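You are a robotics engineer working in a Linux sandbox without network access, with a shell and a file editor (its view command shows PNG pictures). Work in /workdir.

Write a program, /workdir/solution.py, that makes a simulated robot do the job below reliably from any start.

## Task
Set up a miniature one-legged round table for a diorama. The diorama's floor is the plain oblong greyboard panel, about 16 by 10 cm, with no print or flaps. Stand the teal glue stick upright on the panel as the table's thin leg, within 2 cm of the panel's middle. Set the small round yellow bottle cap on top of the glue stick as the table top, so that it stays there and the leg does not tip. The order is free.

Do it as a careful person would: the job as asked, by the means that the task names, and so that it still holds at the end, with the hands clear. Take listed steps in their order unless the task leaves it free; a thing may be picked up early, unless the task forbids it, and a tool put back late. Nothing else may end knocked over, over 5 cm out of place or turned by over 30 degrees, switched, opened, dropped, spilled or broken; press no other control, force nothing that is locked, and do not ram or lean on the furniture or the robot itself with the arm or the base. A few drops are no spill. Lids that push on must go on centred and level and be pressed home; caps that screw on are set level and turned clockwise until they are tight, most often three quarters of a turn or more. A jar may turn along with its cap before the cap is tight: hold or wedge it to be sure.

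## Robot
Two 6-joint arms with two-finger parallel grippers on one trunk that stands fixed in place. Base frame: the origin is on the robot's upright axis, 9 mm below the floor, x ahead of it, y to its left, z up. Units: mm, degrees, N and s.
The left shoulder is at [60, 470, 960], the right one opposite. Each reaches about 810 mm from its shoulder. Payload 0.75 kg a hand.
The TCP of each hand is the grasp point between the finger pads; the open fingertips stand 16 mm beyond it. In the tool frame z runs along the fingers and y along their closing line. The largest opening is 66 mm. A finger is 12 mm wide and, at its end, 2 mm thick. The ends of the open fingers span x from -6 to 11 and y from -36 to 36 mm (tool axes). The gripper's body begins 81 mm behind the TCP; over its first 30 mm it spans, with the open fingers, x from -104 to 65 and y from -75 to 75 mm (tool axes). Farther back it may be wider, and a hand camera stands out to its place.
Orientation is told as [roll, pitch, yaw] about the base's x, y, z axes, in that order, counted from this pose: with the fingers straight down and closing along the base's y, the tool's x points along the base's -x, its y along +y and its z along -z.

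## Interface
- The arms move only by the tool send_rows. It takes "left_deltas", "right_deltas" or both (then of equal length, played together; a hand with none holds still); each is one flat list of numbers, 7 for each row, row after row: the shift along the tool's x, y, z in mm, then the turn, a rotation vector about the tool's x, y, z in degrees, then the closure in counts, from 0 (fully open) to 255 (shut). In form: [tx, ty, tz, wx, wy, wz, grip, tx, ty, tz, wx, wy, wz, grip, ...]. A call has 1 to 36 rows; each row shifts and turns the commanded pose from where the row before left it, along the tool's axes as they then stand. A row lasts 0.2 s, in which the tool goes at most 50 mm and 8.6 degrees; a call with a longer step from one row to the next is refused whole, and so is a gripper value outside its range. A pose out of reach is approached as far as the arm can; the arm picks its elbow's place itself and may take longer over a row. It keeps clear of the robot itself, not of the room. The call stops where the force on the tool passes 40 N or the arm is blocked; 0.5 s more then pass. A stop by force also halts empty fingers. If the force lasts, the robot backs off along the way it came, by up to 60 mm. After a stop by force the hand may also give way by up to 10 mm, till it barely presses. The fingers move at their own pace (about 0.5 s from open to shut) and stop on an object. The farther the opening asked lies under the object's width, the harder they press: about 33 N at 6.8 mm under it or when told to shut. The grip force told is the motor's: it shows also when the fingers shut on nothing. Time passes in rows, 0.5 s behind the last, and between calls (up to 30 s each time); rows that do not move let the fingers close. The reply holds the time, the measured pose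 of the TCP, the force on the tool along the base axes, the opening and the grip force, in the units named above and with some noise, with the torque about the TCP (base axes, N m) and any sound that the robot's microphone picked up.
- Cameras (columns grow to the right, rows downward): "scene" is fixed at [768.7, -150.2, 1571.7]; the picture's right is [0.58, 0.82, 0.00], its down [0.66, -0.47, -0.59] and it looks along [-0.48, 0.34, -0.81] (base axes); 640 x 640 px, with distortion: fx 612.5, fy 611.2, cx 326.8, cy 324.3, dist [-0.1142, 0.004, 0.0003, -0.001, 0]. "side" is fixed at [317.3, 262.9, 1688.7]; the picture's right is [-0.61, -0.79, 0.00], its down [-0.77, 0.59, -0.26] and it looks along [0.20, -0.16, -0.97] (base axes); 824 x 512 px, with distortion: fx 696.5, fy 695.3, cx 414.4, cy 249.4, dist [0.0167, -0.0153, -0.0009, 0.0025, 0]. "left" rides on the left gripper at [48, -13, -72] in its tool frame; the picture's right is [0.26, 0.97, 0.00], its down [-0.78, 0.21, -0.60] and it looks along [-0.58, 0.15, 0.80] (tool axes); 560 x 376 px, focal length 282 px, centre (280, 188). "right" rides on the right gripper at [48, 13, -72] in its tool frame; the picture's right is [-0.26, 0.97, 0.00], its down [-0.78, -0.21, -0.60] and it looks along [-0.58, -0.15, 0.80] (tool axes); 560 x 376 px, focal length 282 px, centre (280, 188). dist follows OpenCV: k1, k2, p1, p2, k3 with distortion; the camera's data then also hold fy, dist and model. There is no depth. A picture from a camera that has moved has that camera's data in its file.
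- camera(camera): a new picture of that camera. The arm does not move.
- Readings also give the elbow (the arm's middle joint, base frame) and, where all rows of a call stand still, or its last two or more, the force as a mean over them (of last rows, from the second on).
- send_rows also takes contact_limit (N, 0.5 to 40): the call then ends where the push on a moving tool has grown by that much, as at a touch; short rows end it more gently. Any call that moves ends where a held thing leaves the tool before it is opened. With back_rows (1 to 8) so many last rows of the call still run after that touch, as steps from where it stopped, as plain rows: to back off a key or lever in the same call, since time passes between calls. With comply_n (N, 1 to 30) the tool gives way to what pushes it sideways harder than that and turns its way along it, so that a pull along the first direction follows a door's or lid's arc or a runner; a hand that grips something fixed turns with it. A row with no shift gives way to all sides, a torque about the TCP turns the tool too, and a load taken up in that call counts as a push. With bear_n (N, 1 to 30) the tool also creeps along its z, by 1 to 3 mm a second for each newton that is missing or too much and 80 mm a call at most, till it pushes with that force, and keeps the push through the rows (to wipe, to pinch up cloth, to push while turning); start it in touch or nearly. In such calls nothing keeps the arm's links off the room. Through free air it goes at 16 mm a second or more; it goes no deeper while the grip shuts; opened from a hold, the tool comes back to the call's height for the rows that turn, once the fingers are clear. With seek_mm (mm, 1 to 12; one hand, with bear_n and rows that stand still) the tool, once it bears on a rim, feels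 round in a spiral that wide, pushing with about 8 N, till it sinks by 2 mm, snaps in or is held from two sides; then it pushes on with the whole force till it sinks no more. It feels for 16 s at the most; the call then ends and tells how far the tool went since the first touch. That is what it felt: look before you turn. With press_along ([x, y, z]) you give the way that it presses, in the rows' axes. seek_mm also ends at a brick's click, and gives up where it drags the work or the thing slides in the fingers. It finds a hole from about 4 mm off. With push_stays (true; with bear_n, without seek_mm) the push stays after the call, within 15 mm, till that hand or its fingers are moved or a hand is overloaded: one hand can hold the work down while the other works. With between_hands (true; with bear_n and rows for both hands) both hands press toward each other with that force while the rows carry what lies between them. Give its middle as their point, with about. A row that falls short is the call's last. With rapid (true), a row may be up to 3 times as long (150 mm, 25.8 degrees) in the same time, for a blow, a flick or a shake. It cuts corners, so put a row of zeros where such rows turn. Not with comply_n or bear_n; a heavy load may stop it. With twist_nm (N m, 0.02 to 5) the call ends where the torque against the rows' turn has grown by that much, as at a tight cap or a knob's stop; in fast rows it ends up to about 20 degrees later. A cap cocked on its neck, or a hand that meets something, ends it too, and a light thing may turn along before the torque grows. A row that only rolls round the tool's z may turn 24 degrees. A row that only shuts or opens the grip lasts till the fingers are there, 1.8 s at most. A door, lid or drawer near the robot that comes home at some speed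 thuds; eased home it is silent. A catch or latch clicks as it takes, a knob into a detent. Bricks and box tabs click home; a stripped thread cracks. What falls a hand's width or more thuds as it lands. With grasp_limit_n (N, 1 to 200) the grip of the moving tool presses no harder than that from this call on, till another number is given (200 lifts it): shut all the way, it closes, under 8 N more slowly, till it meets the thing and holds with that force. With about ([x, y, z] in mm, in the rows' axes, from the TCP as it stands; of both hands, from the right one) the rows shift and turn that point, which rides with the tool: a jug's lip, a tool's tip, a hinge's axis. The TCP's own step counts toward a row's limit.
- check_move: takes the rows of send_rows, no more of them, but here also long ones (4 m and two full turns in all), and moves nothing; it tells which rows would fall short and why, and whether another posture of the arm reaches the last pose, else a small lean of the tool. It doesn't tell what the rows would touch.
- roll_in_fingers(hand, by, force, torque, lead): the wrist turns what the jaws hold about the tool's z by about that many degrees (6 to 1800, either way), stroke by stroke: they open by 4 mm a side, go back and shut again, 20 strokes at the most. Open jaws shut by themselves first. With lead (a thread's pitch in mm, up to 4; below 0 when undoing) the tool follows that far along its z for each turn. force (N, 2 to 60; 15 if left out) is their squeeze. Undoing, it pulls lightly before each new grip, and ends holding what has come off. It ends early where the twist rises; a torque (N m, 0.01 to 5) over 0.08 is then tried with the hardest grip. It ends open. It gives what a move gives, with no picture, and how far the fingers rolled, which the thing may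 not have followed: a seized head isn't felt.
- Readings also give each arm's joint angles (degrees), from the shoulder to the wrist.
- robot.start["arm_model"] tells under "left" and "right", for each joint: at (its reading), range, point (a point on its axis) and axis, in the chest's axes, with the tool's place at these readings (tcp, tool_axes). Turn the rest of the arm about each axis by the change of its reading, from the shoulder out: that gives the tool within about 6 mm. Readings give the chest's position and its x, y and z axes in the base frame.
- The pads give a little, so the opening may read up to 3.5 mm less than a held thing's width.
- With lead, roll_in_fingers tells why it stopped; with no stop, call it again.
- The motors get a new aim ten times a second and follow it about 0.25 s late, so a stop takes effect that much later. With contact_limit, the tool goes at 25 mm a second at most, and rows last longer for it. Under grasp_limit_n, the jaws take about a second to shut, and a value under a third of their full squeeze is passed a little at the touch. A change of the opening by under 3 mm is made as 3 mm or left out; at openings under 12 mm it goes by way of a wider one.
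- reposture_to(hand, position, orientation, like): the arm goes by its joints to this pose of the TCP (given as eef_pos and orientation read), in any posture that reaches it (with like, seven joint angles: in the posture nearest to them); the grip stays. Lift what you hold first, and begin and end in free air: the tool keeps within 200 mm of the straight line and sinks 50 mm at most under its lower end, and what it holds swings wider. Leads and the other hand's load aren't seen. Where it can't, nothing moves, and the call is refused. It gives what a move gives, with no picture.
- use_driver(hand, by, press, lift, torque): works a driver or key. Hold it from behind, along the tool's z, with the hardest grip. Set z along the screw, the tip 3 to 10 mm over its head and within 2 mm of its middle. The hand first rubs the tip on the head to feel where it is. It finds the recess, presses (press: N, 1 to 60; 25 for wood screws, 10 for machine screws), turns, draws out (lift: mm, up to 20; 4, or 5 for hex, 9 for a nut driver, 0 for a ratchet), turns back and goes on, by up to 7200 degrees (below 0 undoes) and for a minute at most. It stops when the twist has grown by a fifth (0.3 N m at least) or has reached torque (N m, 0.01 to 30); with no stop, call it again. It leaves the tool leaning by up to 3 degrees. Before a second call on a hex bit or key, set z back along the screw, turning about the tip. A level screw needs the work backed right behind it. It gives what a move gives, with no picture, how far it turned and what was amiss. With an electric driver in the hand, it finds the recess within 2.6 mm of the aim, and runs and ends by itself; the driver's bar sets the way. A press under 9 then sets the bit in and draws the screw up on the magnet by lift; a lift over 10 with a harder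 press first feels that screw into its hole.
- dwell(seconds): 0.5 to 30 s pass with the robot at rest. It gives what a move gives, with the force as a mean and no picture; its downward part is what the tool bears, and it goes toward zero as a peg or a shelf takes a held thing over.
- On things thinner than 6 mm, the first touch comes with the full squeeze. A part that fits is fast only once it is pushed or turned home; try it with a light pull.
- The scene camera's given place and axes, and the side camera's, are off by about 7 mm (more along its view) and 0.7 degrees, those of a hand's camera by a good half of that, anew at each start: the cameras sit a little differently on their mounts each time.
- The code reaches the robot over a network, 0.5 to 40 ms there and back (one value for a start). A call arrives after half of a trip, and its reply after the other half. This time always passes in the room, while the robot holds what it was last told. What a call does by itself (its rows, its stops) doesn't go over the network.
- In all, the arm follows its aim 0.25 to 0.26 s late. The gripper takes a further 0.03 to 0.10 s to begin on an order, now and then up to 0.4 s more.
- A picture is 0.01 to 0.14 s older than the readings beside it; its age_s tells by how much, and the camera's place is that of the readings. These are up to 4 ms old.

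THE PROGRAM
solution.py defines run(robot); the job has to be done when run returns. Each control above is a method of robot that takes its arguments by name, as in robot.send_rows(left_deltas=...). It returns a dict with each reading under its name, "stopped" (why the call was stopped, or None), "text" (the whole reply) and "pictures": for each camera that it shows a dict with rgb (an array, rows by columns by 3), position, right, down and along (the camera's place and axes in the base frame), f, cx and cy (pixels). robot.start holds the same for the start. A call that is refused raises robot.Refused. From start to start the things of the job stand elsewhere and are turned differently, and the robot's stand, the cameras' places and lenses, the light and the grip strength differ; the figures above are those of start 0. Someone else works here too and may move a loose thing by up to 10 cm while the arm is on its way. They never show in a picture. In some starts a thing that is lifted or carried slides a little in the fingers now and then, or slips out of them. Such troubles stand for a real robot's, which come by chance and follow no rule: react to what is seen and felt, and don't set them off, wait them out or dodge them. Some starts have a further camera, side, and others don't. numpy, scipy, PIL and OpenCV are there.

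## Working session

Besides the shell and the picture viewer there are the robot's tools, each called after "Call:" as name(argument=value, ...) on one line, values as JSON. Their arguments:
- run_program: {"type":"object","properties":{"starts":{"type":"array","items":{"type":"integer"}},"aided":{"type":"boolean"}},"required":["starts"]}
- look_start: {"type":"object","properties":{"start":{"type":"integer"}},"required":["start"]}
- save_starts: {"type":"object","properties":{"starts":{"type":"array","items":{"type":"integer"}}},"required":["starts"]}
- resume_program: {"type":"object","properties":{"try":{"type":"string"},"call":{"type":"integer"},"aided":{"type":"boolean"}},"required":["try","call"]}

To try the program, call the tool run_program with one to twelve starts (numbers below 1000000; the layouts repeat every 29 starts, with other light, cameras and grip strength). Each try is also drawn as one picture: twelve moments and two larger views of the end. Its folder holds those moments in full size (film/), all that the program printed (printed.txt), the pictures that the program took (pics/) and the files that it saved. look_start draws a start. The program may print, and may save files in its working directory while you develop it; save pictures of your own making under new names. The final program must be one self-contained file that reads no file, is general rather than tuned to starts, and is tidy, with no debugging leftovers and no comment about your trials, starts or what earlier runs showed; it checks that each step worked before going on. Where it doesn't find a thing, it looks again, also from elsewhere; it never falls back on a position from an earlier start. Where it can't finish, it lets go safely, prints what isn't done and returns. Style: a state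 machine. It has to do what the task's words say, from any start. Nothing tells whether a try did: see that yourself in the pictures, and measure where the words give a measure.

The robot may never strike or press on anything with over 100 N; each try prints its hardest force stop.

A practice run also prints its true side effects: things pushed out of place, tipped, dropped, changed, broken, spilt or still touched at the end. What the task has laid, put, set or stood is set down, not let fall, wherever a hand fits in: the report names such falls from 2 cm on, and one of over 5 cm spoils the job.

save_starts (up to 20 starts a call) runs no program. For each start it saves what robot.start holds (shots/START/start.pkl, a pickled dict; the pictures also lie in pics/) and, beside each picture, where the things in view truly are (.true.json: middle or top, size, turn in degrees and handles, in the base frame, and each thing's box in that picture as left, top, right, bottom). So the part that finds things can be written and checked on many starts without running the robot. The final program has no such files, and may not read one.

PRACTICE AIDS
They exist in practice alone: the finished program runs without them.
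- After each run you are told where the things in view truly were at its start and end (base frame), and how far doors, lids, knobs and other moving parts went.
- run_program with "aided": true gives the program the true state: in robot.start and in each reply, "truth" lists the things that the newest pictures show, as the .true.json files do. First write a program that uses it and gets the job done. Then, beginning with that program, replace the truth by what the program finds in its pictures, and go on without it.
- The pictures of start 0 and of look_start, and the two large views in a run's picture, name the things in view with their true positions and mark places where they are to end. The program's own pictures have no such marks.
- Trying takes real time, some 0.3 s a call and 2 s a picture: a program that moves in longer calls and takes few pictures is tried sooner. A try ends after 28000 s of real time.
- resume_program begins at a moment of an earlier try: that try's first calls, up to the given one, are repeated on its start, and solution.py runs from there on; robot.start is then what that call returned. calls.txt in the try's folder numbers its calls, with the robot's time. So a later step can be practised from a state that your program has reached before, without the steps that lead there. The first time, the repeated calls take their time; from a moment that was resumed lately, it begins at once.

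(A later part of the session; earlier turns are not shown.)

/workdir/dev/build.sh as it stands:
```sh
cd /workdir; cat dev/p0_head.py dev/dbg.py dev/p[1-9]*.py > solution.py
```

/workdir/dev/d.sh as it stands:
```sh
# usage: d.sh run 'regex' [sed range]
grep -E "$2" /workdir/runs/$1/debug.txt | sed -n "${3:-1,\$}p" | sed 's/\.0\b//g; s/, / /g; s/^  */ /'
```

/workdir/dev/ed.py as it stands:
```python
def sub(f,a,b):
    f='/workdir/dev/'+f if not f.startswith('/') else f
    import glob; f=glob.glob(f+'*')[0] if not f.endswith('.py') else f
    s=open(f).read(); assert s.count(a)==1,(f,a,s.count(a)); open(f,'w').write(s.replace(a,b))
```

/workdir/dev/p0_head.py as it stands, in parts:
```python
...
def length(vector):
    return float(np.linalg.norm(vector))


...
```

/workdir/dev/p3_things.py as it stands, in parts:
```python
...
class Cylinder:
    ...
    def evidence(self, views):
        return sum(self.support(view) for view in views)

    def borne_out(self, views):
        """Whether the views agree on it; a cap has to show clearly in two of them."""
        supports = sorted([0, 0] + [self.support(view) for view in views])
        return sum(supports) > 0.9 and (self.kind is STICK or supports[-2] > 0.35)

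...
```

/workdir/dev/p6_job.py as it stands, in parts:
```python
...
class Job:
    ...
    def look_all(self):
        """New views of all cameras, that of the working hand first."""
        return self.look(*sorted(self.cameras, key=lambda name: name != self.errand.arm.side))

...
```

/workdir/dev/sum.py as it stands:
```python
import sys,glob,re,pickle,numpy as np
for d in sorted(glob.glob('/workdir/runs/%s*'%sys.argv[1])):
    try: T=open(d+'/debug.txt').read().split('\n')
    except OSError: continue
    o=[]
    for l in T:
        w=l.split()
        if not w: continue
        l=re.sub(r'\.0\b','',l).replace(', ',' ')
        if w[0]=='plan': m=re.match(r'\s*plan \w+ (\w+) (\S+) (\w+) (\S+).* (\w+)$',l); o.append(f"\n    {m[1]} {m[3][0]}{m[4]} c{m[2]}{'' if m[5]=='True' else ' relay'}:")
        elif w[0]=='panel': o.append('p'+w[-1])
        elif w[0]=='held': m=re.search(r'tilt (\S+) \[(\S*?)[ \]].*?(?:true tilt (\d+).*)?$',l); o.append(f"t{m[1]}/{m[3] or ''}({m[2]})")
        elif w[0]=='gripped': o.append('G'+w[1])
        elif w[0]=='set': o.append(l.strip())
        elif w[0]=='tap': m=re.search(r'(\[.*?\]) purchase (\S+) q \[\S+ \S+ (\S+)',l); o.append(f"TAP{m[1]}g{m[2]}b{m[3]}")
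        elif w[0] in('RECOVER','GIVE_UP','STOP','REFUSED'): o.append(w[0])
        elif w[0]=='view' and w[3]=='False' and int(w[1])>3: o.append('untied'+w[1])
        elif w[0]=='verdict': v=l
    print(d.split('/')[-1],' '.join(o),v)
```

```bash
cd /workdir && export OMP_NUM_THREADS=1 && python dev/sum.py 022 && python dev/sum.py 021 && ls runs | tail -30
```

```text
022_start112 p0.69 
    stick l-120@0.26 c13.8 relay: p1.01 
    stick l-120@0.26 c13.7 relay: p1.03 
    stick l-120@0.26 c11.7 relay: G22.4 t90.8/(0.7) t90.3/(0.7) set [-0.1 0.2 0.3] p1.01 
    stick l97.5@0.26 c10.9 relay: G22.7 STOP RECOVER p1.03 
    stick l-82.5@0.26 c11.6 relay: G22.7 STOP RECOVER p0.97 
    stick l75@0.26 c10.1 relay: G22.7 t89/(0.9) t89.8/(0.9) set [1.2 -0.6 1.1] p1.01 
    stick l-60@0.71 c2.8: G22.7 t1.7/(0.5) p0.14 t0.7/(0.5) set [0.1 -0 -1.6] p0.56 
    cap r22.5@0.5 c1.3: G30.8 t0.1/(0.7) t0.4/(0.7) TAP[-0.5 -0.5 -6.2]g9.9b54 t1.2/(0.7) p0.44   verdict 1.2 [-0.2 0.9 -4.3] 1.7
022_start113 p0.57 
    stick l-60@0.71 c2.9: G22.8 t1.3/(0.9) p0.48 t0.6/(0.8) set [-1.6 -0.4 -2.4] p0.34 
    cap r37.5@0.5 c4.3: G30.8 t0.2/(0.7) t0.4/(0.7) TAP[-0.6 -1.4 -4.7]g11.8b44 t0.7/(0.7) p0.13 p0.25   verdict 1.9 [-0.8 -1.5 -7.1] 1
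022_start115 p0.63 
    stick r127.5@0.26 c11.8 relay: G22.1 t90.4/(0.3) t90.4/(0.3) set [2.3 0.2 -0.3] p1.18 
    stick r-52.5@0.71 c2.7: G21.9 t1.1/(0.9) p0.40 t0.4/(0.9) set [0.1 -0.7 -0.3] p0.70 
    cap r15@0.5 c1.2: G30.6 t0.6/(0.7) t0.1/(0.7) TAP[-0.2 0 -5]g10.1b52 t1.3/(0.7) p0.77   verdict 1 [-1 -1.4 -4.5] 2.3
022_start120 p1.17 
    stick l90@0.71 c7.2 relay: G23.4 t90.5/(0.6) t90.1/(0.6) set [0.4 0 1.2] p1.44 
    stick l-52.5@0.71 c2.9: RECOVER p1.54 
    stick l-52.5@0.71 c2.9: G23.1 t0.7/(0.7) p0.76 t0.3/(0.7) set [-0.5 -1.2 1.5] p0.99 
    cap r-22.5@0.5 c7.1 relay: G30.9 t0.3/(0.8) t0.5/(0.8) set [-0.3 0.3 0.3] p1.01 
    cap l-30@0.5 c2: G30.9 t0.9/(0.8) t0.1/(0.9) TAP[0.2 -0.4 -5.2]g8.8b50 t0.8/(0.9) p0.99   verdict 1.3 [0.1 -0.5 -5.1] 1
022_start124 p0.95 
    stick l-112.5@0.26 c8.4 relay: RECOVER p1.15 
    stick l105@0.26 c8.2 relay: G21.6 t91/(0.6) t90.3/(0.6) set [-0.6 -0.1 -1.1] p1.20 
    stick r-52.5@0.71 c2.3: G21.8 STOP RECOVER p1.19 
    stick r-52.5@0.71 c3.8: G21.8 t0.9/(0.6) p0.23 t0.3/(0.6) set [0.1 0.9 0.8] p0.62 
    cap r15@0.5 c1.7: G30.6 t0.6/(0.8) t0.7/(0.7) TAP[0.2 0.6 -5.3]g8.8b79 t1.4/(0.7) p0.58   verdict 0.5 [-0.7 -0.2 -4.7] 1
022_start136 p0.83 
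    stick l-82.5@0.86 c19.1 relay: p1.12 
    stick l-75@0.86 c12.6 relay: p1.13 
    stick l-75@0.86 c12.5 relay: p1.15 
    stick l90@0.86 c11.8 relay: G22.1 t90.3/(0.6) t90/(0.6) set [-0.7 -0.4 -3.1] p1.52 
    stick l97.5@0.26 c13.3 relay: p1.52 
    stick l90@0.26 c11.7 relay: G22.4 STOP RECOVER p1.09 
    stick r-52.5@0.71 c2.7: G22.4 t0.8/(0.7) p0.58 t0.1/(0.8) set [-0.3 -0.5 1.2] p0.59 
    cap r7.5@0.5 c5.6 relay: G30.7 t0.6/(0.7) t0.6/(0.7) set [0.5 1 1.1] p0.57 
    cap l22.5@0.5 c1.3: G30.9 t0.9/(0.3) t0.7/(0.4) TAP[-0.3 0.9 -4.5]g9.9b54 t1.2/(0.5) p0.51   verdict 2.4 [0.4 0.1 -4.7] 1.3
021_start107 p1.56 
    stick l-75 c58 relay: G22.1 t89.8/90(1) t89.8/90(0.9) set [0.8 -0.5 1] p1.92 
    stick l-60 c2.2: G22.4 t1/1(0.6) p1.68 t0.6/1(0.6) t0.7/1(0.5) set [-0.4 -0.3 -0] p1.43 
    stick l22.5 c0.6: G22.1 t0.2/2(0.7) p1.43 t0.2/2(0.7) set [0.3 -0.9 0.4] p1.46 
    cap r15 c5.4 relay: G30.7 t0.9/0(0.7) t0.5/1(0.7) set [0.1 0.8 0.7] p1.36 
    cap l22.5 c0.9: RECOVER p1.39 
    cap l22.5 c1.1: G30.7 t1/0(0.4) t0.9/1(0.4) TAP[-0.3 0.8 -4.3]g9.5b51 t0.9/2(0.5) p1.28   verdict 1.7 [-0.3 -0.4 -4.1] 2.2
021_start81 p1.09 
    stick r-52.5 c2.5: G23.5 t0.4/0(0.7) p1.00 t0.5/1(0.7) set [-2 0.5 -4.5] p0.81 
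    cap r-30 c1.2: G30.5 t1.5/0(0.8) t0.4/1(0.8) TAP[-0.3 -0.1 -7.8]g5b55 t2/1(0.8) p0.88 p0.71   verdict 0.8 [-0.9 -0.9 -7] 2
021_start83 p1.16 
    stick l135 c17.4 relay: RECOVER p1.69 
    stick l135 c18 relay: RECOVER p1.67 
    stick l135 c18.7 relay: RECOVER p1.78 
    stick l135 c19.4 relay: RECOVER p1.56 
    stick l135 c20.1 relay: RECOVER p1.68 
    stick l135 c20.8 relay: RECOVER p1.67 
    stick l135 c21.5 relay: RECOVER p1.72 
    stick l135 c22.2 relay: RECOVER p1.76 
    stick l135 c22.9 relay: RECOVER p1.76 
    stick l135 c23.6 relay: RECOVER p1.71 
    stick l135 c24.3 relay: RECOVER p1.73 
    stick l135 c25 relay: RECOVER p1.66 
    stick l135 c25.7 relay: GIVE_UP   verdict 127.7 [-67.2 -247.7 -5.9] 0
021_start84 p0.88 p0.52 p0.63 p0.77 GIVE_UP   verdict 127.7 [-67.2 -247.7 -5.9] 0
021_start86 p1.33 RECOVER p1.82 RECOVER p1.82 RECOVER p1.85 RECOVER p1.85 RECOVER p1.79 RECOVER p1.84 RECOVER p1.83 RECOVER p1.87 RECOVER p1.82 RECOVER p1.82 RECOVER p1.78 RECOVER p1.78 GIVE_UP   verdict 161.4 [-76.1 -317 -5.9] 0
021_start95 p1.04 
    stick l-120 c48.7 relay: G21.3 t90/90(0.7) t90.2/90(0.7) set [-0.1 -0.1 0.4] p1.53 
    stick r-52.5 c3.9: G21.6 t0.5/1(0.7) p1.19 t0.7/1(0.7) t0.4/1(0.7) set [-0.4 -0.4 -0.1] p1.18 
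    stick r0 c0: G21.9 t0.1/1(0.6) p1.08 t0.1/0(0.5) t0.2/0(0.4) set [-1.8 -0.3 -0.1] p1.06 
    stick r15 c0.2: G21.6 t0.1/1(0.7) p1.22 t0.3/1(0.8) t0.2/0(0.8) set [-0 0.5 0.3] p1.05 
    stick r22.5 c0.6: G21.6 t0.2/0(0.8) p1.22 t0.1/1(0.6) t0/1(0.8) set [-0.4 0.4 0.3] p1.11 
    stick r15 c0.2: G21.6 t0.2/0(0.7) p1.30 t0.3/0(0.7) t0.1/0(0.7) set [-0.9 0.9 0.4] p1.11 
    stick r22.5 c0.6: G21.6 t0.1/1(0.8) p1.23 t0.3/1(0.7) t0.2/1(0.7) set [0.3 0.7 0.3] untied114 p1.29 
    stick r0 c0: untied116 RECOVER untied119 p1.63 
    stick r0 c0: untied121 RECOVER untied124 p1.64 
    stick r0 c0: untied126 RECOVER untied129 p1.73 RECOVER RECOVER RECOVER RECOVER RECOVER RECOVER RECOVER RECOVER RECOVER GIVE_UP   verdict 86.3 [89.5 -204.7 -85] 0
016_start59
016_start60
017_start60
018_start60
019_start68
019_start69
019_start70
019_start71
019_start72
019_start73
020_start69
020_start74
020_start75
020_start76
020_start77
020_start78
020_start79
020_start80
021_start107
021_start81
021_start83
021_start84
021_start86
021_start95
022_start112
022_start113
022_start115
022_start120
022_start124
022_start136
```

```bash
cd /workdir && export OMP_NUM_THREADS=1 && python - <<'E'
import sys; sys.path.insert(0,'dev')
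from ed import sub
sub('p6','''    AWKWARD_COST = 12.0
''','''    AWKWARD_COST = 8.0      # an errand that costs more is worth another look first
''')
sub('p6','''            if thing.evidence(close) < 0.25:
                raise''','''            if thing.evidence(close) < 0.25 and not thing.borne_out(self.look_all()):
                raise''')
sub('p1','''        """Creep with waist and elbow until the shoulder alone can take a point to the target.

        Gives the miss that is left.
        """
''','''        """Creep with waist and elbow until the shoulder alone can take a point to the target."""
''')
sub('p1','''        return length(miss)
''','')
E
sh dev/build.sh; sh dev/d.sh 022_start124 'close|RECOVER|APPROACH|GRASP|in hand' 1,30; sh dev/d.sh 022_start120 'close|RECOVER|APPROACH|GRASP|in hand' 1,30; cat runs/022_start112/printed.txt
```

```text
APPROACH 12 s
 close [504.2 82.1 816.3] tilt 90 d 22.5 h 92.4 sup [0.9 0.6 0.5 0.9 0]
RECOVER 13 s
APPROACH 24 s
 close [504.6 81.8 816.3] tilt 90 d 22.3 h 92.7 sup [0.9 0.7 0.5 1 0.7]
 close [504.9 81.8 816.3] tilt 90 d 22.3 h 92.4 sup [0.9 0.7 0.5 1 0.7 0.6]
GRASP 26 s
 in hand [-20.6 0.5 17.7] [506.4 82.6 815.4] tilt 90 d 22.3 h 92.4 sup [0.5]
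APPROACH 37 s
 close [420.2 41.1 816.5] tilt 90 d 22.3 h 92.4 sup [0.7 0.6 0 0.8 1]
 close [420.4 41.2 816.5] tilt 90 d 22.4 h 92.5 sup [0.7 0.6 0 0.8 1 1]
GRASP 38 s
 in hand [-11.5 -0.5 22] [420.8 40.7 817.4] tilt 90 d 22.4 h 92.5 sup [0.9]
RECOVER 39 s
APPROACH 46 s
 close [436.4 36.9 816.6] tilt 90 d 22.4 h 92.4 sup [0.7 0.6 0 0.9 1]
 close [436.5 37 816.6] tilt 90 d 22.4 h 92.5 sup [0.7 0.6 0 0.9 1 1]
GRASP 47 s
 in hand [-13 -0.1 20.9] [437.1 36.7 817.7] tilt 90 d 22.4 h 92.5 sup [0.8]
APPROACH 61 s
 close [475.6 -322.6 811.3] tilt 0 d 30.6 h 11.8 sup [0.9 0.2 0.9 0.9 1]
 close [475.4 -322.7 811.5] tilt 0 d 30.7 h 12.2 sup [0.9 0.3 0.9 0.9 1 0.9]
GRASP 63 s
 in hand [4.9 -0.4 13.7] [475.7 -324.3 812.1] tilt 0 d 30.7 h 12.2 sup [0.7]
APPROACH 14 s
 close [423.8 152.2 818] tilt 90 d 23.9 h 97.3 sup [0.8 0.6 0 0.9 0.9]
 close [423.8 152.2 818] tilt 90 d 23.8 h 98.3 sup [0.8 0.6 0 0.9 0.9 0.7]
GRASP 17 s
 in hand [22.6 0.6 8.3] [424 153.2 818.9] tilt 90 d 23.8 h 98.3 sup [0.5]
APPROACH 27 s
 close [419.8 120.8 819.4] tilt 90 d 23.8 h 98.1 sup [0.9 0.8 0.7 1 1]
 close [419.8 120.7 819.3] tilt 90 d 23.8 h 98 sup [0.9 0.8 0.7 1 1 -1]
RECOVER 29 s
APPROACH 36 s
 close [406.9 220.3 819.3] tilt 90 d 23.8 h 97.9 sup [0.9 1 0.2 0.9 1]
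 close [407.2 220.5 819.3] tilt 90 d 23.8 h 97.8 sup [0.9 1 0.2 0.9 1 1]
GRASP 38 s
 in hand [-13.9 0.2 21.9] [408.1 219.5 819.8] tilt 90 d 23.8 h 97.8 sup [0.8]
APPROACH 52 s
 close [500.9 -194.5 813.3] tilt 0 d 30.5 h 11.7 sup [0.9 0 0.9 0.8 0.9]
 close [500.9 -194.5 813.3] tilt 0 d 30.5 h 11.7 sup [0.9 0 0.9 0.8 0.9 0.9]
GRASP 54 s
 in hand [-0.5 -0.7 13.6] [501 -194.1 813.5] tilt 0 d 30.5 h 11.7 sup [0.7]
APPROACH 64 s
 close [379.9 0.7 813.3] tilt 0 d 30.4 h 11.7 sup [0.9 0.3 0.9 0.9 0.9]
 close [379.8 0.6 813.3] tilt 0 d 30.4 h 11.7 sup [0.9 0.3 0.9 0.9 0.9 0.9]
GRASP 65 s
 in hand [-1.4 0.8 14.4] [379.7 0.8 813.8] tilt 0 d 30.4 h 11.7 sup [0.8]
Setback in GRASP: the left arm was stopped (stopped in row 5 (left hand): the held thing left the tool; the commanded pose is now the measured one)
Setback in GRASP: the left arm was stopped (stopped in row 5 (left hand): the held thing left the tool; the commanded pose is now the measured one)
Done: the stick stands 1 mm from the panel's middle with the cap on top.
```

Call:
run_program(starts=[145,146,147,148,150,151,152,154,155,156,157,158])

```text
start 145: the program ran to its end; ended at 208 s after 91 calls; force stops 0; side effects: none; picture: runs/023_start145/film.png
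truly, at the start (base frame, mm): glue stick middle [519.0, 312.0, 856.0], turned -166.0 degrees; greyboard panel middle [508.0, 151.0, 810.0], turned 129.0 degrees; lid middle [516.0, -33.0, 815.0], turned 91.0 degrees; water bottle middle [442.0, 574.0, 915.0], turned 19.0 degrees; lot stamp middle [566.0, 419.0, 846.0], turned -179.0 degrees; blank wall middle [666.0, 316.0, 814.0], turned to 0.0 degrees (shut 0.0, open 90.0); blank wall middle [664.0, 315.0, 812.0], turned to 0.0 degrees (shut 0.0, open 90.0); blank wall middle [664.0, 310.0, 811.0], turned to 0.0 degrees (shut 0.0, open 90.0); blank wall middle [663.0, 310.0, 809.0], turned to 0.0 degrees (shut 0.0, open 90.0); blank wall middle [642.0, -125.0, 809.0], turned to 0.0 degrees (shut 0.0, open 90.0)
truly, at the end (base frame, mm): glue stick middle [509.0, 151.0, 858.0], turned 174.0 degrees; greyboard panel middle [508.0, 151.0, 810.0], turned 129.0 degrees; lid middle [509.0, 151.0, 903.0], turned 112.0 degrees; water bottle middle [442.0, 574.0, 915.0], turned 19.0 degrees; lot stamp middle [566.0, 419.0, 846.0], turned -179.0 degrees; grey cord middle [564.0, -386.0, 811.0]
truly, parts that move: blank wall turns from 0 (shut) to 90 (open) degrees: 0 at the start, 0 to 0 on the way, 0 at the end; blank wall turns from 0 (shut) to 90 (open) degrees: 0 at the start, 0 to 0 on the way, 0 at the end; blank wall turns from 0 (shut) to 90 (open) degrees: 0 at the start, 0 to 0 on the way, 0 at the end; blank wall turns from 0 (shut) to 90 (open) degrees: 0 at the start, 0 to 0 on the way, 0 at the end; blank wall turns from 0 (shut) to 90 (open) degrees: 0 at the start, 0 to 0 on the way, 0 at the end; blank wall turns from 0 (shut) to 90 (open) degrees: -0 at the start, -0 to -0 on the way, -0 at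 the end; blank wall turns from 0 (shut) to 90 (open) degrees: -0 at the start, -0 to -0 on the way, -0 at the end; blank wall turns from 0 (shut) to 90 (open) degrees: -0 at the start, -0 to -0 on the way, -0 at the end
Done: the stick stands 1 mm from the panel's middle with the cap on top.

start 146: the program ran to its end; ended at 216 s after 100 calls; force stops 0; side effects: none; picture: runs/023_start146/film.png
truly, at the start (base frame, mm): glue stick middle [433.0, 195.0, 842.0], turned 51.0 degrees; greyboard panel middle [482.0, 45.0, 796.0], turned -104.0 degrees; lid middle [367.0, -168.0, 801.0], turned 85.0 degrees; lot stamp middle [469.0, 275.0, 832.0], turned 175.0 degrees; water bottle middle [535.0, 369.0, 901.0], turned 132.0 degrees; blank wall middle [634.0, -125.0, 795.0], turned to 0.0 degrees (shut 0.0, open 90.0); greyboard blank middle [699.0, -138.0, 795.0], turned 79.0 degrees; blank wall middle [686.0, -203.0, 795.0], turned to 0.0 degrees (shut 0.0, open 90.0); blank wall middle [712.0, -74.0, 795.0], turned to 0.0 degrees (shut 0.0, open 90.0); grey cord middle [450.0, -430.0, 796.0]; tape roll middle [747.0, 69.0, 867.0], turned to 0.0 degrees (shut 0.0, open 360.0)
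truly, at the end (base frame, mm): glue stick middle [482.0, 44.0, 844.0], turned 48.0 degrees; greyboard panel middle [482.0, 45.0, 796.0], turned -104.0 degrees; lid middle [481.0, 45.0, 887.0], turned -16.0 degrees; water bottle middle [535.0, 369.0, 901.0], turned 132.0 degrees; lot stamp middle [469.0, 275.0, 832.0], turned 175.0 degrees; grey cord middle [450.0, -430.0, 796.0]; long lilac cover middle [484.0, -667.0, 973.0], turned 127.0 degrees; long lilac cover middle [481.0, -658.0, 947.0], turned 127.0 degrees; long lilac cover middle [487.0, -670.0, 976.0], turned 127.0 degrees; long lilac cover middle [485.0, -669.0, 971.0], turned 127.0 degrees; long lilac cover middle [481.0, -657.0, 939.0], turned 127.0 degrees; long lilac cover middle [485.0, -664.0, 959.0], turned 127.0 degrees; long lilac cover middle [480.0, -653.0, 930.0], turned 127.0 degrees; long lilac cover middle [486.0, -668.0, 966.0], turned 127.0 degrees; long lilac cover middle [485.0, -666.0, 961.0], turned 127.0 degrees; long lilac cover middle [478.0, -649.0, 915.0], turned 126.0 degrees
truly, parts that move: blank wall turns from 0 (shut) to 90 (open) degrees: 0 at the start, 0 to 0 on the way, 0 at the end; blank wall turns from 0 (shut) to 90 (open) degrees: 0 at the start, 0 to 0 on the way, 0 at the end; blank wall turns from 0 (shut) to 90 (open) degrees: 0 at the start, 0 to 0 on the way, 0 at the end; tape roll turns from 0 (shut) to 360 (open) degrees: 0 at the start, 0 to 0 on the way, 0 at the end; blank wall turns from 0 (shut) to 90 (open) degrees: 0 at the start, 0 to 0 on the way, 0 at the end; blank wall turns from 0 (shut) to 90 (open) degrees: 0 at the start, 0 to 0 on the way, 0 at the end; blank wall turns from 0 (shut) to 90 (open) degrees: 0 at the start, 0 to 0 on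 the way, 0 at the end; blank wall turns from 0 (shut) to 90 (open) degrees: 0 at the start, 0 to 0 on the way, 0 at the end
Done: the stick stands 1 mm from the panel's middle with the cap on top.

start 147: the simulator could not run this start; take another

start 148: the program ran to its end; ended at 148 s after 90 calls; force stops 0; side effects: none; picture: runs/023_start148/film.png
truly, at the start (base frame, mm): glue stick middle [610.0, 80.0, 846.0], turned -67.0 degrees; greyboard panel middle [429.0, -76.0, 801.0], turned 58.0 degrees; lid middle [535.0, -267.0, 806.0], turned 89.0 degrees; grey cord middle [559.0, -366.0, 802.0]; blank wall middle [662.0, -139.0, 801.0], turned to 0.0 degrees (shut 0.0, open 90.0); blank wall middle [720.0, -213.0, 801.0], turned to 0.0 degrees (shut 0.0, open 90.0); greyboard blank middle [728.0, -148.0, 801.0], turned 83.0 degrees; blank wall middle [736.0, -82.0, 801.0], turned to 0.0 degrees (shut 0.0, open 90.0); tape dispenser middle [755.0, -324.0, 847.0], turned 5.0 degrees
truly, at the end (base frame, mm): glue stick middle [430.0, -77.0, 848.0], turned -86.0 degrees; greyboard panel middle [429.0, -76.0, 801.0], turned 58.0 degrees; lid middle [430.0, -78.0, 890.0], turned 139.0 degrees; water bottle middle [592.0, 312.0, 906.0], turned -144.0 degrees; grey cord middle [559.0, -366.0, 802.0]; lot stamp middle [605.0, 182.0, 837.0], turned 179.0 degrees
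truly, parts that move: blank wall turns from 0 (shut) to 90 (open) degrees: 0 at the start, 0 to 0 on the way, 0 at the end; blank wall turns from 0 (shut) to 90 (open) degrees: 0 at the start, 0 to 0 on the way, 0 at the end; blank wall turns from 0 (shut) to 90 (open) degrees: 0 at the start, 0 to 0 on the way, 0 at the end; blank wall turns from 0 (shut) to 90 (open) degrees: 0 at the start, 0 to 0 on the way, 0 at the end; tape roll turns from 0 (shut) to 360 (open) degrees: 0 at the start, 0 to 0 on the way, 0 at the end; blank wall turns from 0 (shut) to 90 (open) degrees: 0 at the start, 0 to 0 on the way, 0 at the end; blank wall turns from 0 (shut) to 90 (open) degrees: 0 at the start, 0 to 0 on the way, 0 at the end; blank wall turns from 0 (shut) to 90 (open) degrees: 0 at the start, 0 to 0 on the way, 0 at the end
Done: the stick stands 1 mm from the panel's middle with the cap on top.

start 150: the program ran to its end; ended at 379 s after 169 calls; force stops 0; side effects: none; picture: runs/023_start150/film.png
truly, at the start (base frame, mm): glue stick middle [436.0, 98.0, 820.0], turned 60.0 degrees; greyboard panel middle [569.0, 17.0, 810.0], turned 50.0 degrees; lid middle [402.0, -197.0, 815.0], turned 86.0 degrees; lot stamp middle [493.0, 248.0, 846.0], turned 176.0 degrees; blank wall middle [660.0, -148.0, 809.0], turned to 0.0 degrees (shut 0.0, open 90.0); water bottle middle [460.0, 459.0, 915.0], turned 170.0 degrees; grey cord middle [602.0, -426.0, 811.0]; blank wall middle [713.0, -224.0, 809.0], turned to 0.0 degrees (shut 0.0, open 90.0); greyboard blank middle [725.0, -159.0, 809.0], turned 80.0 degrees; blank wall middle [736.0, -94.0, 809.0], turned to 0.0 degrees (shut 0.0, open 90.0); tape dispenser middle [743.0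, -336.0, 856.0], turned 2.0 degrees
truly, at the end (base frame, mm): glue stick middle [574.0, 18.0, 860.0], turned 111.0 degrees; greyboard panel middle [569.0, 17.0, 810.0], turned 50.0 degrees; lid middle [574.0, 18.0, 905.0], turned -12.0 degrees; water bottle middle [460.0, 459.0, 915.0], turned 170.0 degrees; lot stamp middle [493.0, 248.0, 846.0], turned 176.0 degrees
truly, parts that move: blank wall turns from 0 (shut) to 90 (open) degrees: 0 at the start, 0 to 0 on the way, 0 at the end; blank wall turns from 0 (shut) to 90 (open) degrees: 0 at the start, 0 to 0 on the way, 0 at the end; blank wall turns from 0 (shut) to 90 (open) degrees: 0 at the start, 0 to 0 on the way, 0 at the end; blank wall turns from 0 (shut) to 90 (open) degrees: 0 at the start, 0 to 0 on the way, 0 at the end; blank wall turns from 0 (shut) to 90 (open) degrees: 0 at the start, 0 to 0 on the way, 0 at the end; blank wall turns from 0 (shut) to 90 (open) degrees: 0 at the start, 0 to 0 on the way, 0 at the end; blank wall turns from 0 (shut) to 90 (open) degrees: 0 at the start, 0 to 0 on the way, 0 at the end; blank wall turns from 0 (shut) to 90 (open) degrees: 0 at the start, 0 to 0 on the way, 0 at the end
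Done: the stick stands 5 mm from the panel's middle with the cap on top.

start 151: the simulator could not run this start; take another

start 152: the simulator could not run this start; take another

start 154: the simulator could not run this start; take another

start 155: the simulator could not run this start; take another

start 156: the simulator could not run this start; take another

start 157: the program ran to its end; ended at 222 s after 100 calls; force stops 0; side effects: none; picture: runs/023_start157/film.png
truly, at the start (base frame, mm): glue stick middle [537.0, 331.0, 859.0], turned -35.0 degrees; greyboard panel middle [452.0, 168.0, 810.0], turned 45.0 degrees; lid middle [514.0, -48.0, 815.0], turned 87.0 degrees; blank wall middle [637.0, -84.0, 809.0], turned to 0.0 degrees (shut 0.0, open 90.0); lot stamp middle [599.0, 398.0, 846.0], turned 177.0 degrees; greyboard blank middle [702.0, -95.0, 809.0], turned 81.0 degrees; blank wall middle [713.0, -29.0, 809.0], turned to 0.0 degrees (shut 0.0, open 90.0); blank wall middle [692.0, -160.0, 809.0], turned to 0.0 degrees (shut 0.0, open 90.0); tape roll middle [742.0, 115.0, 881.0], turned to 0.0 degrees (shut 0.0, open 360.0); grey cord middle [540.0, -362.0, 811.0]; blank wall middle [691.0, 347.0, 809.0], turned to 0.0 degrees (shut 0.0, open 90.0); blank wall middle [692.0, 348.0, 811.0], turned to 0.0 degrees (shut 0.0, open 90.0); blank wall middle [693.0, 353.0, 812.0], turned to 0.0 degrees (shut 0.0, open 90.0); blank wall middle [694.0, 354.0, 814.0], turned to 0.0 degrees (shut 0.0, open 90.0)
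truly, at the end (base frame, mm): glue stick middle [453.0, 169.0, 861.0], turned -55.0 degrees; greyboard panel middle [452.0, 168.0, 810.0], turned 45.0 degrees; lid middle [453.0, 168.0, 908.0], turned 116.0 degrees; grey cord middle [540.0, -362.0, 811.0]; long lilac cover middle [508.0, -632.0, 987.0], turned 129.0 degrees; long lilac cover middle [504.0, -623.0, 961.0], turned 129.0 degrees; long lilac cover middle [503.0, -627.0, 968.0], turned 130.0 degrees; long lilac cover middle [508.0, -631.0, 982.0], turned 129.0 degrees; long lilac cover middle [505.0, -627.0, 970.0], turned 129.0 degrees; long lilac cover middle [507.0, -630.0, 977.0], turned 129.0 degrees; long lilac cover middle [510.0, -634.0, 990.0], turned 129.0 degrees; long lilac cover middle [509.0, -633.0, 985.0], turned 129.0 degrees; long lilac cover middle [504.0, -623.0, 956.0], turned 129.0 degrees; long lilac cover middle [504.0, -621.0, 953.0], turned 129.0 degrees; long lilac cover middle [509.0, -628.0, 973.0], turned 129.0 degrees; long lilac cover middle [504.0, -628.0, 965.0], turned 129.0 degrees
truly, parts that move: blank wall turns from 0 (shut) to 90 (open) degrees: 0 at the start, 0 to 0 on the way, 0 at the end; blank wall turns from 0 (shut) to 90 (open) degrees: 0 at the start, 0 to 0 on the way, 0 at the end; blank wall turns from 0 (shut) to 90 (open) degrees: 0 at the start, 0 to 0 on the way, 0 at the end; tape roll turns from 0 (shut) to 360 (open) degrees: 0 at the start, 0 to 0 on the way, 0 at the end; blank wall turns from 0 (shut) to 90 (open) degrees: 0 at the start, 0 to 0 on the way, 0 at the end; blank wall turns from 0 (shut) to 90 (open) degrees: 0 at the start, 0 to 0 on the way, 0 at the end; blank wall turns from 0 (shut) to 90 (open) degrees: 0 at the start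, 0 to 0 on the way, 0 at the end; blank wall turns from 0 (shut) to 90 (open) degrees: 0 at the start, 0 to 0 on the way, 0 at the end
Done: the stick stands 0 mm from the panel's middle with the cap on top.

start 158: the simulator could not run this start; take another
```

```bash
cd /workdir && export OMP_NUM_THREADS=1; ls -la runs/ | grep 023; for d in runs/023_*; do echo $d $(ls $d | tr '\n' ' ') $(du -sh $d | cut -f1); done; python dev/sum.py 023; df -h /workdir /tmp | cat; free -m; du -sh runs
```

```text
drwxr-xr-x  4 agent agent 4096 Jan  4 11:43 023_start145
drwxr-xr-x  4 agent agent 4096 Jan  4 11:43 023_start146
drwxr-xr-x  4 agent agent 4096 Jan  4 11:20 023_start147
drwxr-xr-x  4 agent agent 4096 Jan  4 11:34 023_start148
drwxr-xr-x  4 agent agent 4096 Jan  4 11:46 023_start150
drwxr-xr-x  4 agent agent 4096 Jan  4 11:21 023_start151
drwxr-xr-x  4 agent agent 4096 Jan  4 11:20 023_start152
drwxr-xr-x  4 agent agent 4096 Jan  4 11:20 023_start154
drwxr-xr-x  4 agent agent 4096 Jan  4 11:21 023_start155
drwxr-xr-x  4 agent agent 4096 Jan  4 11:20 023_start156
drwxr-xr-x  4 agent agent 4096 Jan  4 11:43 023_start157
drwxr-xr-x  4 agent agent 4096 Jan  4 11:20 023_start158
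runs/023_start145 calls.txt debug.txt film film.png log.pkl pics printed.txt solution.py 48M
runs/023_start146 calls.txt debug.txt film film.png log.pkl pics printed.txt solution.py 53M
runs/023_start147 pics printed.txt solution.py 15M
runs/023_start148 calls.txt debug.txt film film.png log.pkl pics printed.txt solution.py 49M
runs/023_start150 calls.txt debug.txt film film.png log.pkl pics printed.txt solution.py 76M
runs/023_start151 pics printed.txt solution.py 4.8M
runs/023_start152 pics printed.txt solution.py 18M
runs/023_start154 pics printed.txt solution.py 13M
runs/023_start155 pics printed.txt solution.py 6.9M
runs/023_start156 pics printed.txt solution.py 12M
runs/023_start157 calls.txt debug.txt film film.png log.pkl pics printed.txt solution.py 47M
runs/023_start158 pics printed.txt solution.py 15M
023_start145 p1.07 
    stick l15@0.71 c0.2: G25.2 t0.3/(0.5) p0.65 t0.2/(0.5) set [-0.1 -0.2 -0.2] p0.91 
    cap l37.5@0.5 c3.8: G30.6 t0.5/(0.4) t0.9/(0.4) TAP[-0.8 0.6 -6]g9.4b83 t0.8/(0.5) p0.88   verdict 0.7 [0.5 0.3 -3.6] 1
023_start146 p0.96 
    stick l22.5@0.71 c2.7: G24.3 t0.5/(0.9) p0.28 t0.3/(0.9) p0.37 t0.1/(0.9) set [-0.7 -0.6 -0.1] p0.81 
    cap r-30@0.5 c3.8: G30.8 t1.8/(0.7) t0.6/(0.7) TAP[-1 0.2 -5.1]g11.3b38 t1.6/(0.7) p0.81   verdict 0.8 [-0.5 0.3 -3.9] 0.6
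023_start148 p0.75 
    stick l-52.5@0.71 c3.6: G22.8 t0.1/(0.5) p0.33 t0.2/(0.5) set [0.1 -0.8 0.9] p0.64 
    cap r-22.5@0.5 c2.3: G30.8 t1.1/(0.5) t0.3/(0.7) TAP[-0.9 -1.7 -5.5]g9.3b60 t1.5/(0.7) p0.54   verdict 0.7 [-0.5 -1.6 -4.6] 2.1
023_start150 p1.02 
    stick l105@0.26 c8.1 relay: p1.31 
    stick l105@0.26 c8.1 relay: p1.37 
    stick l105@0.26 c8 relay: p1.40 
    stick l105@0.26 c8.1 relay: G22.3 t89.9/(-0.2) t89.9/(-0.2) set [-0.2 -0.4 3.5] p1.23 
    stick r-52.5@0.71 c3.3: G22.3 t0.7/(0.7) p0.44 t0.1/(0.7) set [0.6 0.2 0.6] p0.62 
    cap r45@0.5 c7.3: G30.6 t0.5/(0.5) t1.1/(0.6) TAP[-0.8 -1.6 -7.3]g6.2b37 t1.7/(0.5) p0.53   verdict 5.1 [-0.5 -0.4 -3.9] 0.6
023_start157 p0.93 
    stick l7.5@0.71 c0: G24.5 t0.5/(0.7) p0.46 t0.2/(0.7) set [-0.5 -0.5 0.4] p0.41 
    cap l37.5@0.5 c4.7: G30.8 t0.2/(0.4) t1/(0.5) TAP[-0.3 1.4 -7.5]g12b96 t1.3/(0.5) p0.41   verdict 0 [-0.3 -0.7 -3.9] 1.8
Filesystem      Size  Used Avail Use% Mounted on
/dev/vda        252G  7.7G   74G  10% /
/dev/vda        252G  7.7G   74G  10% /
               total        used        free      shared  buff/cache   available
Mem:            3984         367        3350          13         491        3616
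Swap:              0           0           0
3.4G	runs
```

```bash
cd /workdir && for s in 147 151 152 154 155 156 158; do echo $s $(ls runs/023_start$s/pics/ | grep png | sed 's/.png//' | tail -9 | tr '\n' ' '); done; echo 75 $(ls runs/020_start75/pics/ | grep png | sed 's/.png//' | tail -9 | tr '\n' ' '); cat runs/020_start75/printed.txt; echo 145 $(ls runs/023_start145/pics/ | grep png | sed 's/.png//' | tr '\n' ' '); ls -l --time-style=full-iso runs/023_start147 runs/023_start145 runs/023_start151; cat runs/023_start147/pics/$(ls runs/023_start147/pics | grep json | tail -1)
```

```text
147 069_right 070_scene 071_left 072_side 120_right 127_scene 128_left 129_right 130_side
151 000_scene 000_side 007_scene 008_left 009_right 010_side 014_left 017_left 023_left
152 081_left 094_scene 095_left 096_right 097_side 101_scene 102_left 103_right 104_side
154 063_right 067_right 069_scene 070_left 071_side 074_right 075_scene 076_left 077_side
155 009_side 014_left 016_left 022_left 026_left 027_scene 028_right 029_side 032_left
156 059_right 066_right 071_right 072_scene 073_left 074_side 077_right 078_scene 079_left
158 057_side 064_scene 065_left 066_right 068_side 075_scene 076_left 077_right 079_side
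75 117_left 118_right 119_side 123_left 125_left 130_left 134_left 135_scene 136_right
145 000_left 000_right 000_scene 000_side 007_scene 008_left 009_right 010_side 014_left 017_left 023_left 027_left 028_scene 029_right 030_side 034_left 048_scene 049_left 050_right 052_side 055_left 059_left 065_left 069_left 070_scene 071_right 072_side 074_left 075_scene 076_right 077_side 102_left 108_scene 109_left 110_right 111_side
runs/023_start145:
total 31848
-rw-r--r-- 1 agent agent     1769 1970-01-01 00:00:00.000000000 +0000 calls.txt
-rw-r--r-- 1 agent agent     9398 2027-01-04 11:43:40.262932985 +0000 debug.txt
drwxr-xr-x 2 agent agent     4096 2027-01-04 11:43:49.551203904 +0000 film
-rw-r--r-- 1 agent agent  1095188 1970-01-01 00:00:00.000000000 +0000 film.png
-rw-r--r-- 1 agent agent 31398164 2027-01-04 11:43:40.279203512 +0000 log.pkl
drwxr-xr-x 2 agent agent     4096 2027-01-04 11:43:34.815203282 +0000 pics
-rw-r--r-- 1 agent agent       73 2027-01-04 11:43:40.259203512 +0000 printed.txt
-rw-r--r-- 1 agent agent    85464 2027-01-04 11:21:36.570390527 +0000 solution.py

runs/023_start147:
total 88
drwxr-xr-x 2 agent agent  4096 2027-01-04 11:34:50.835181181 +0000 pics
-rw-r--r-- 1 agent agent     0 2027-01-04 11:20:08.091143949 +0000 printed.txt
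-rw-r--r-- 1 agent agent 85464 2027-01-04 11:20:07.733189385 +0000 solution.py

runs/023_start151:
total 88
drwxr-xr-x 2 agent agent  4096 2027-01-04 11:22:44.368834660 +0000 pics
-rw-r--r-- 1 agent agent     0 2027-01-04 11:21:35.103147619 +0000 printed.txt
-rw-r--r-- 1 agent agent 85464 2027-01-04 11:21:34.778578405 +0000 solution.py
{"position": [438.8, -356.2, 1684.3], "right": [0.9903, 0.1387, 0.0], "down": [0.129, -0.9214, -0.3667], "along": [-0.0509, 0.3631, -0.9304], "f": 622.1, "cx": 414.4, "cy": 249.4, "fy": 621.0, "dist": [0.0167, -0.0153, -0.0009, 0.0025, 0], "model": "radial", "age_s": 0.086}
```

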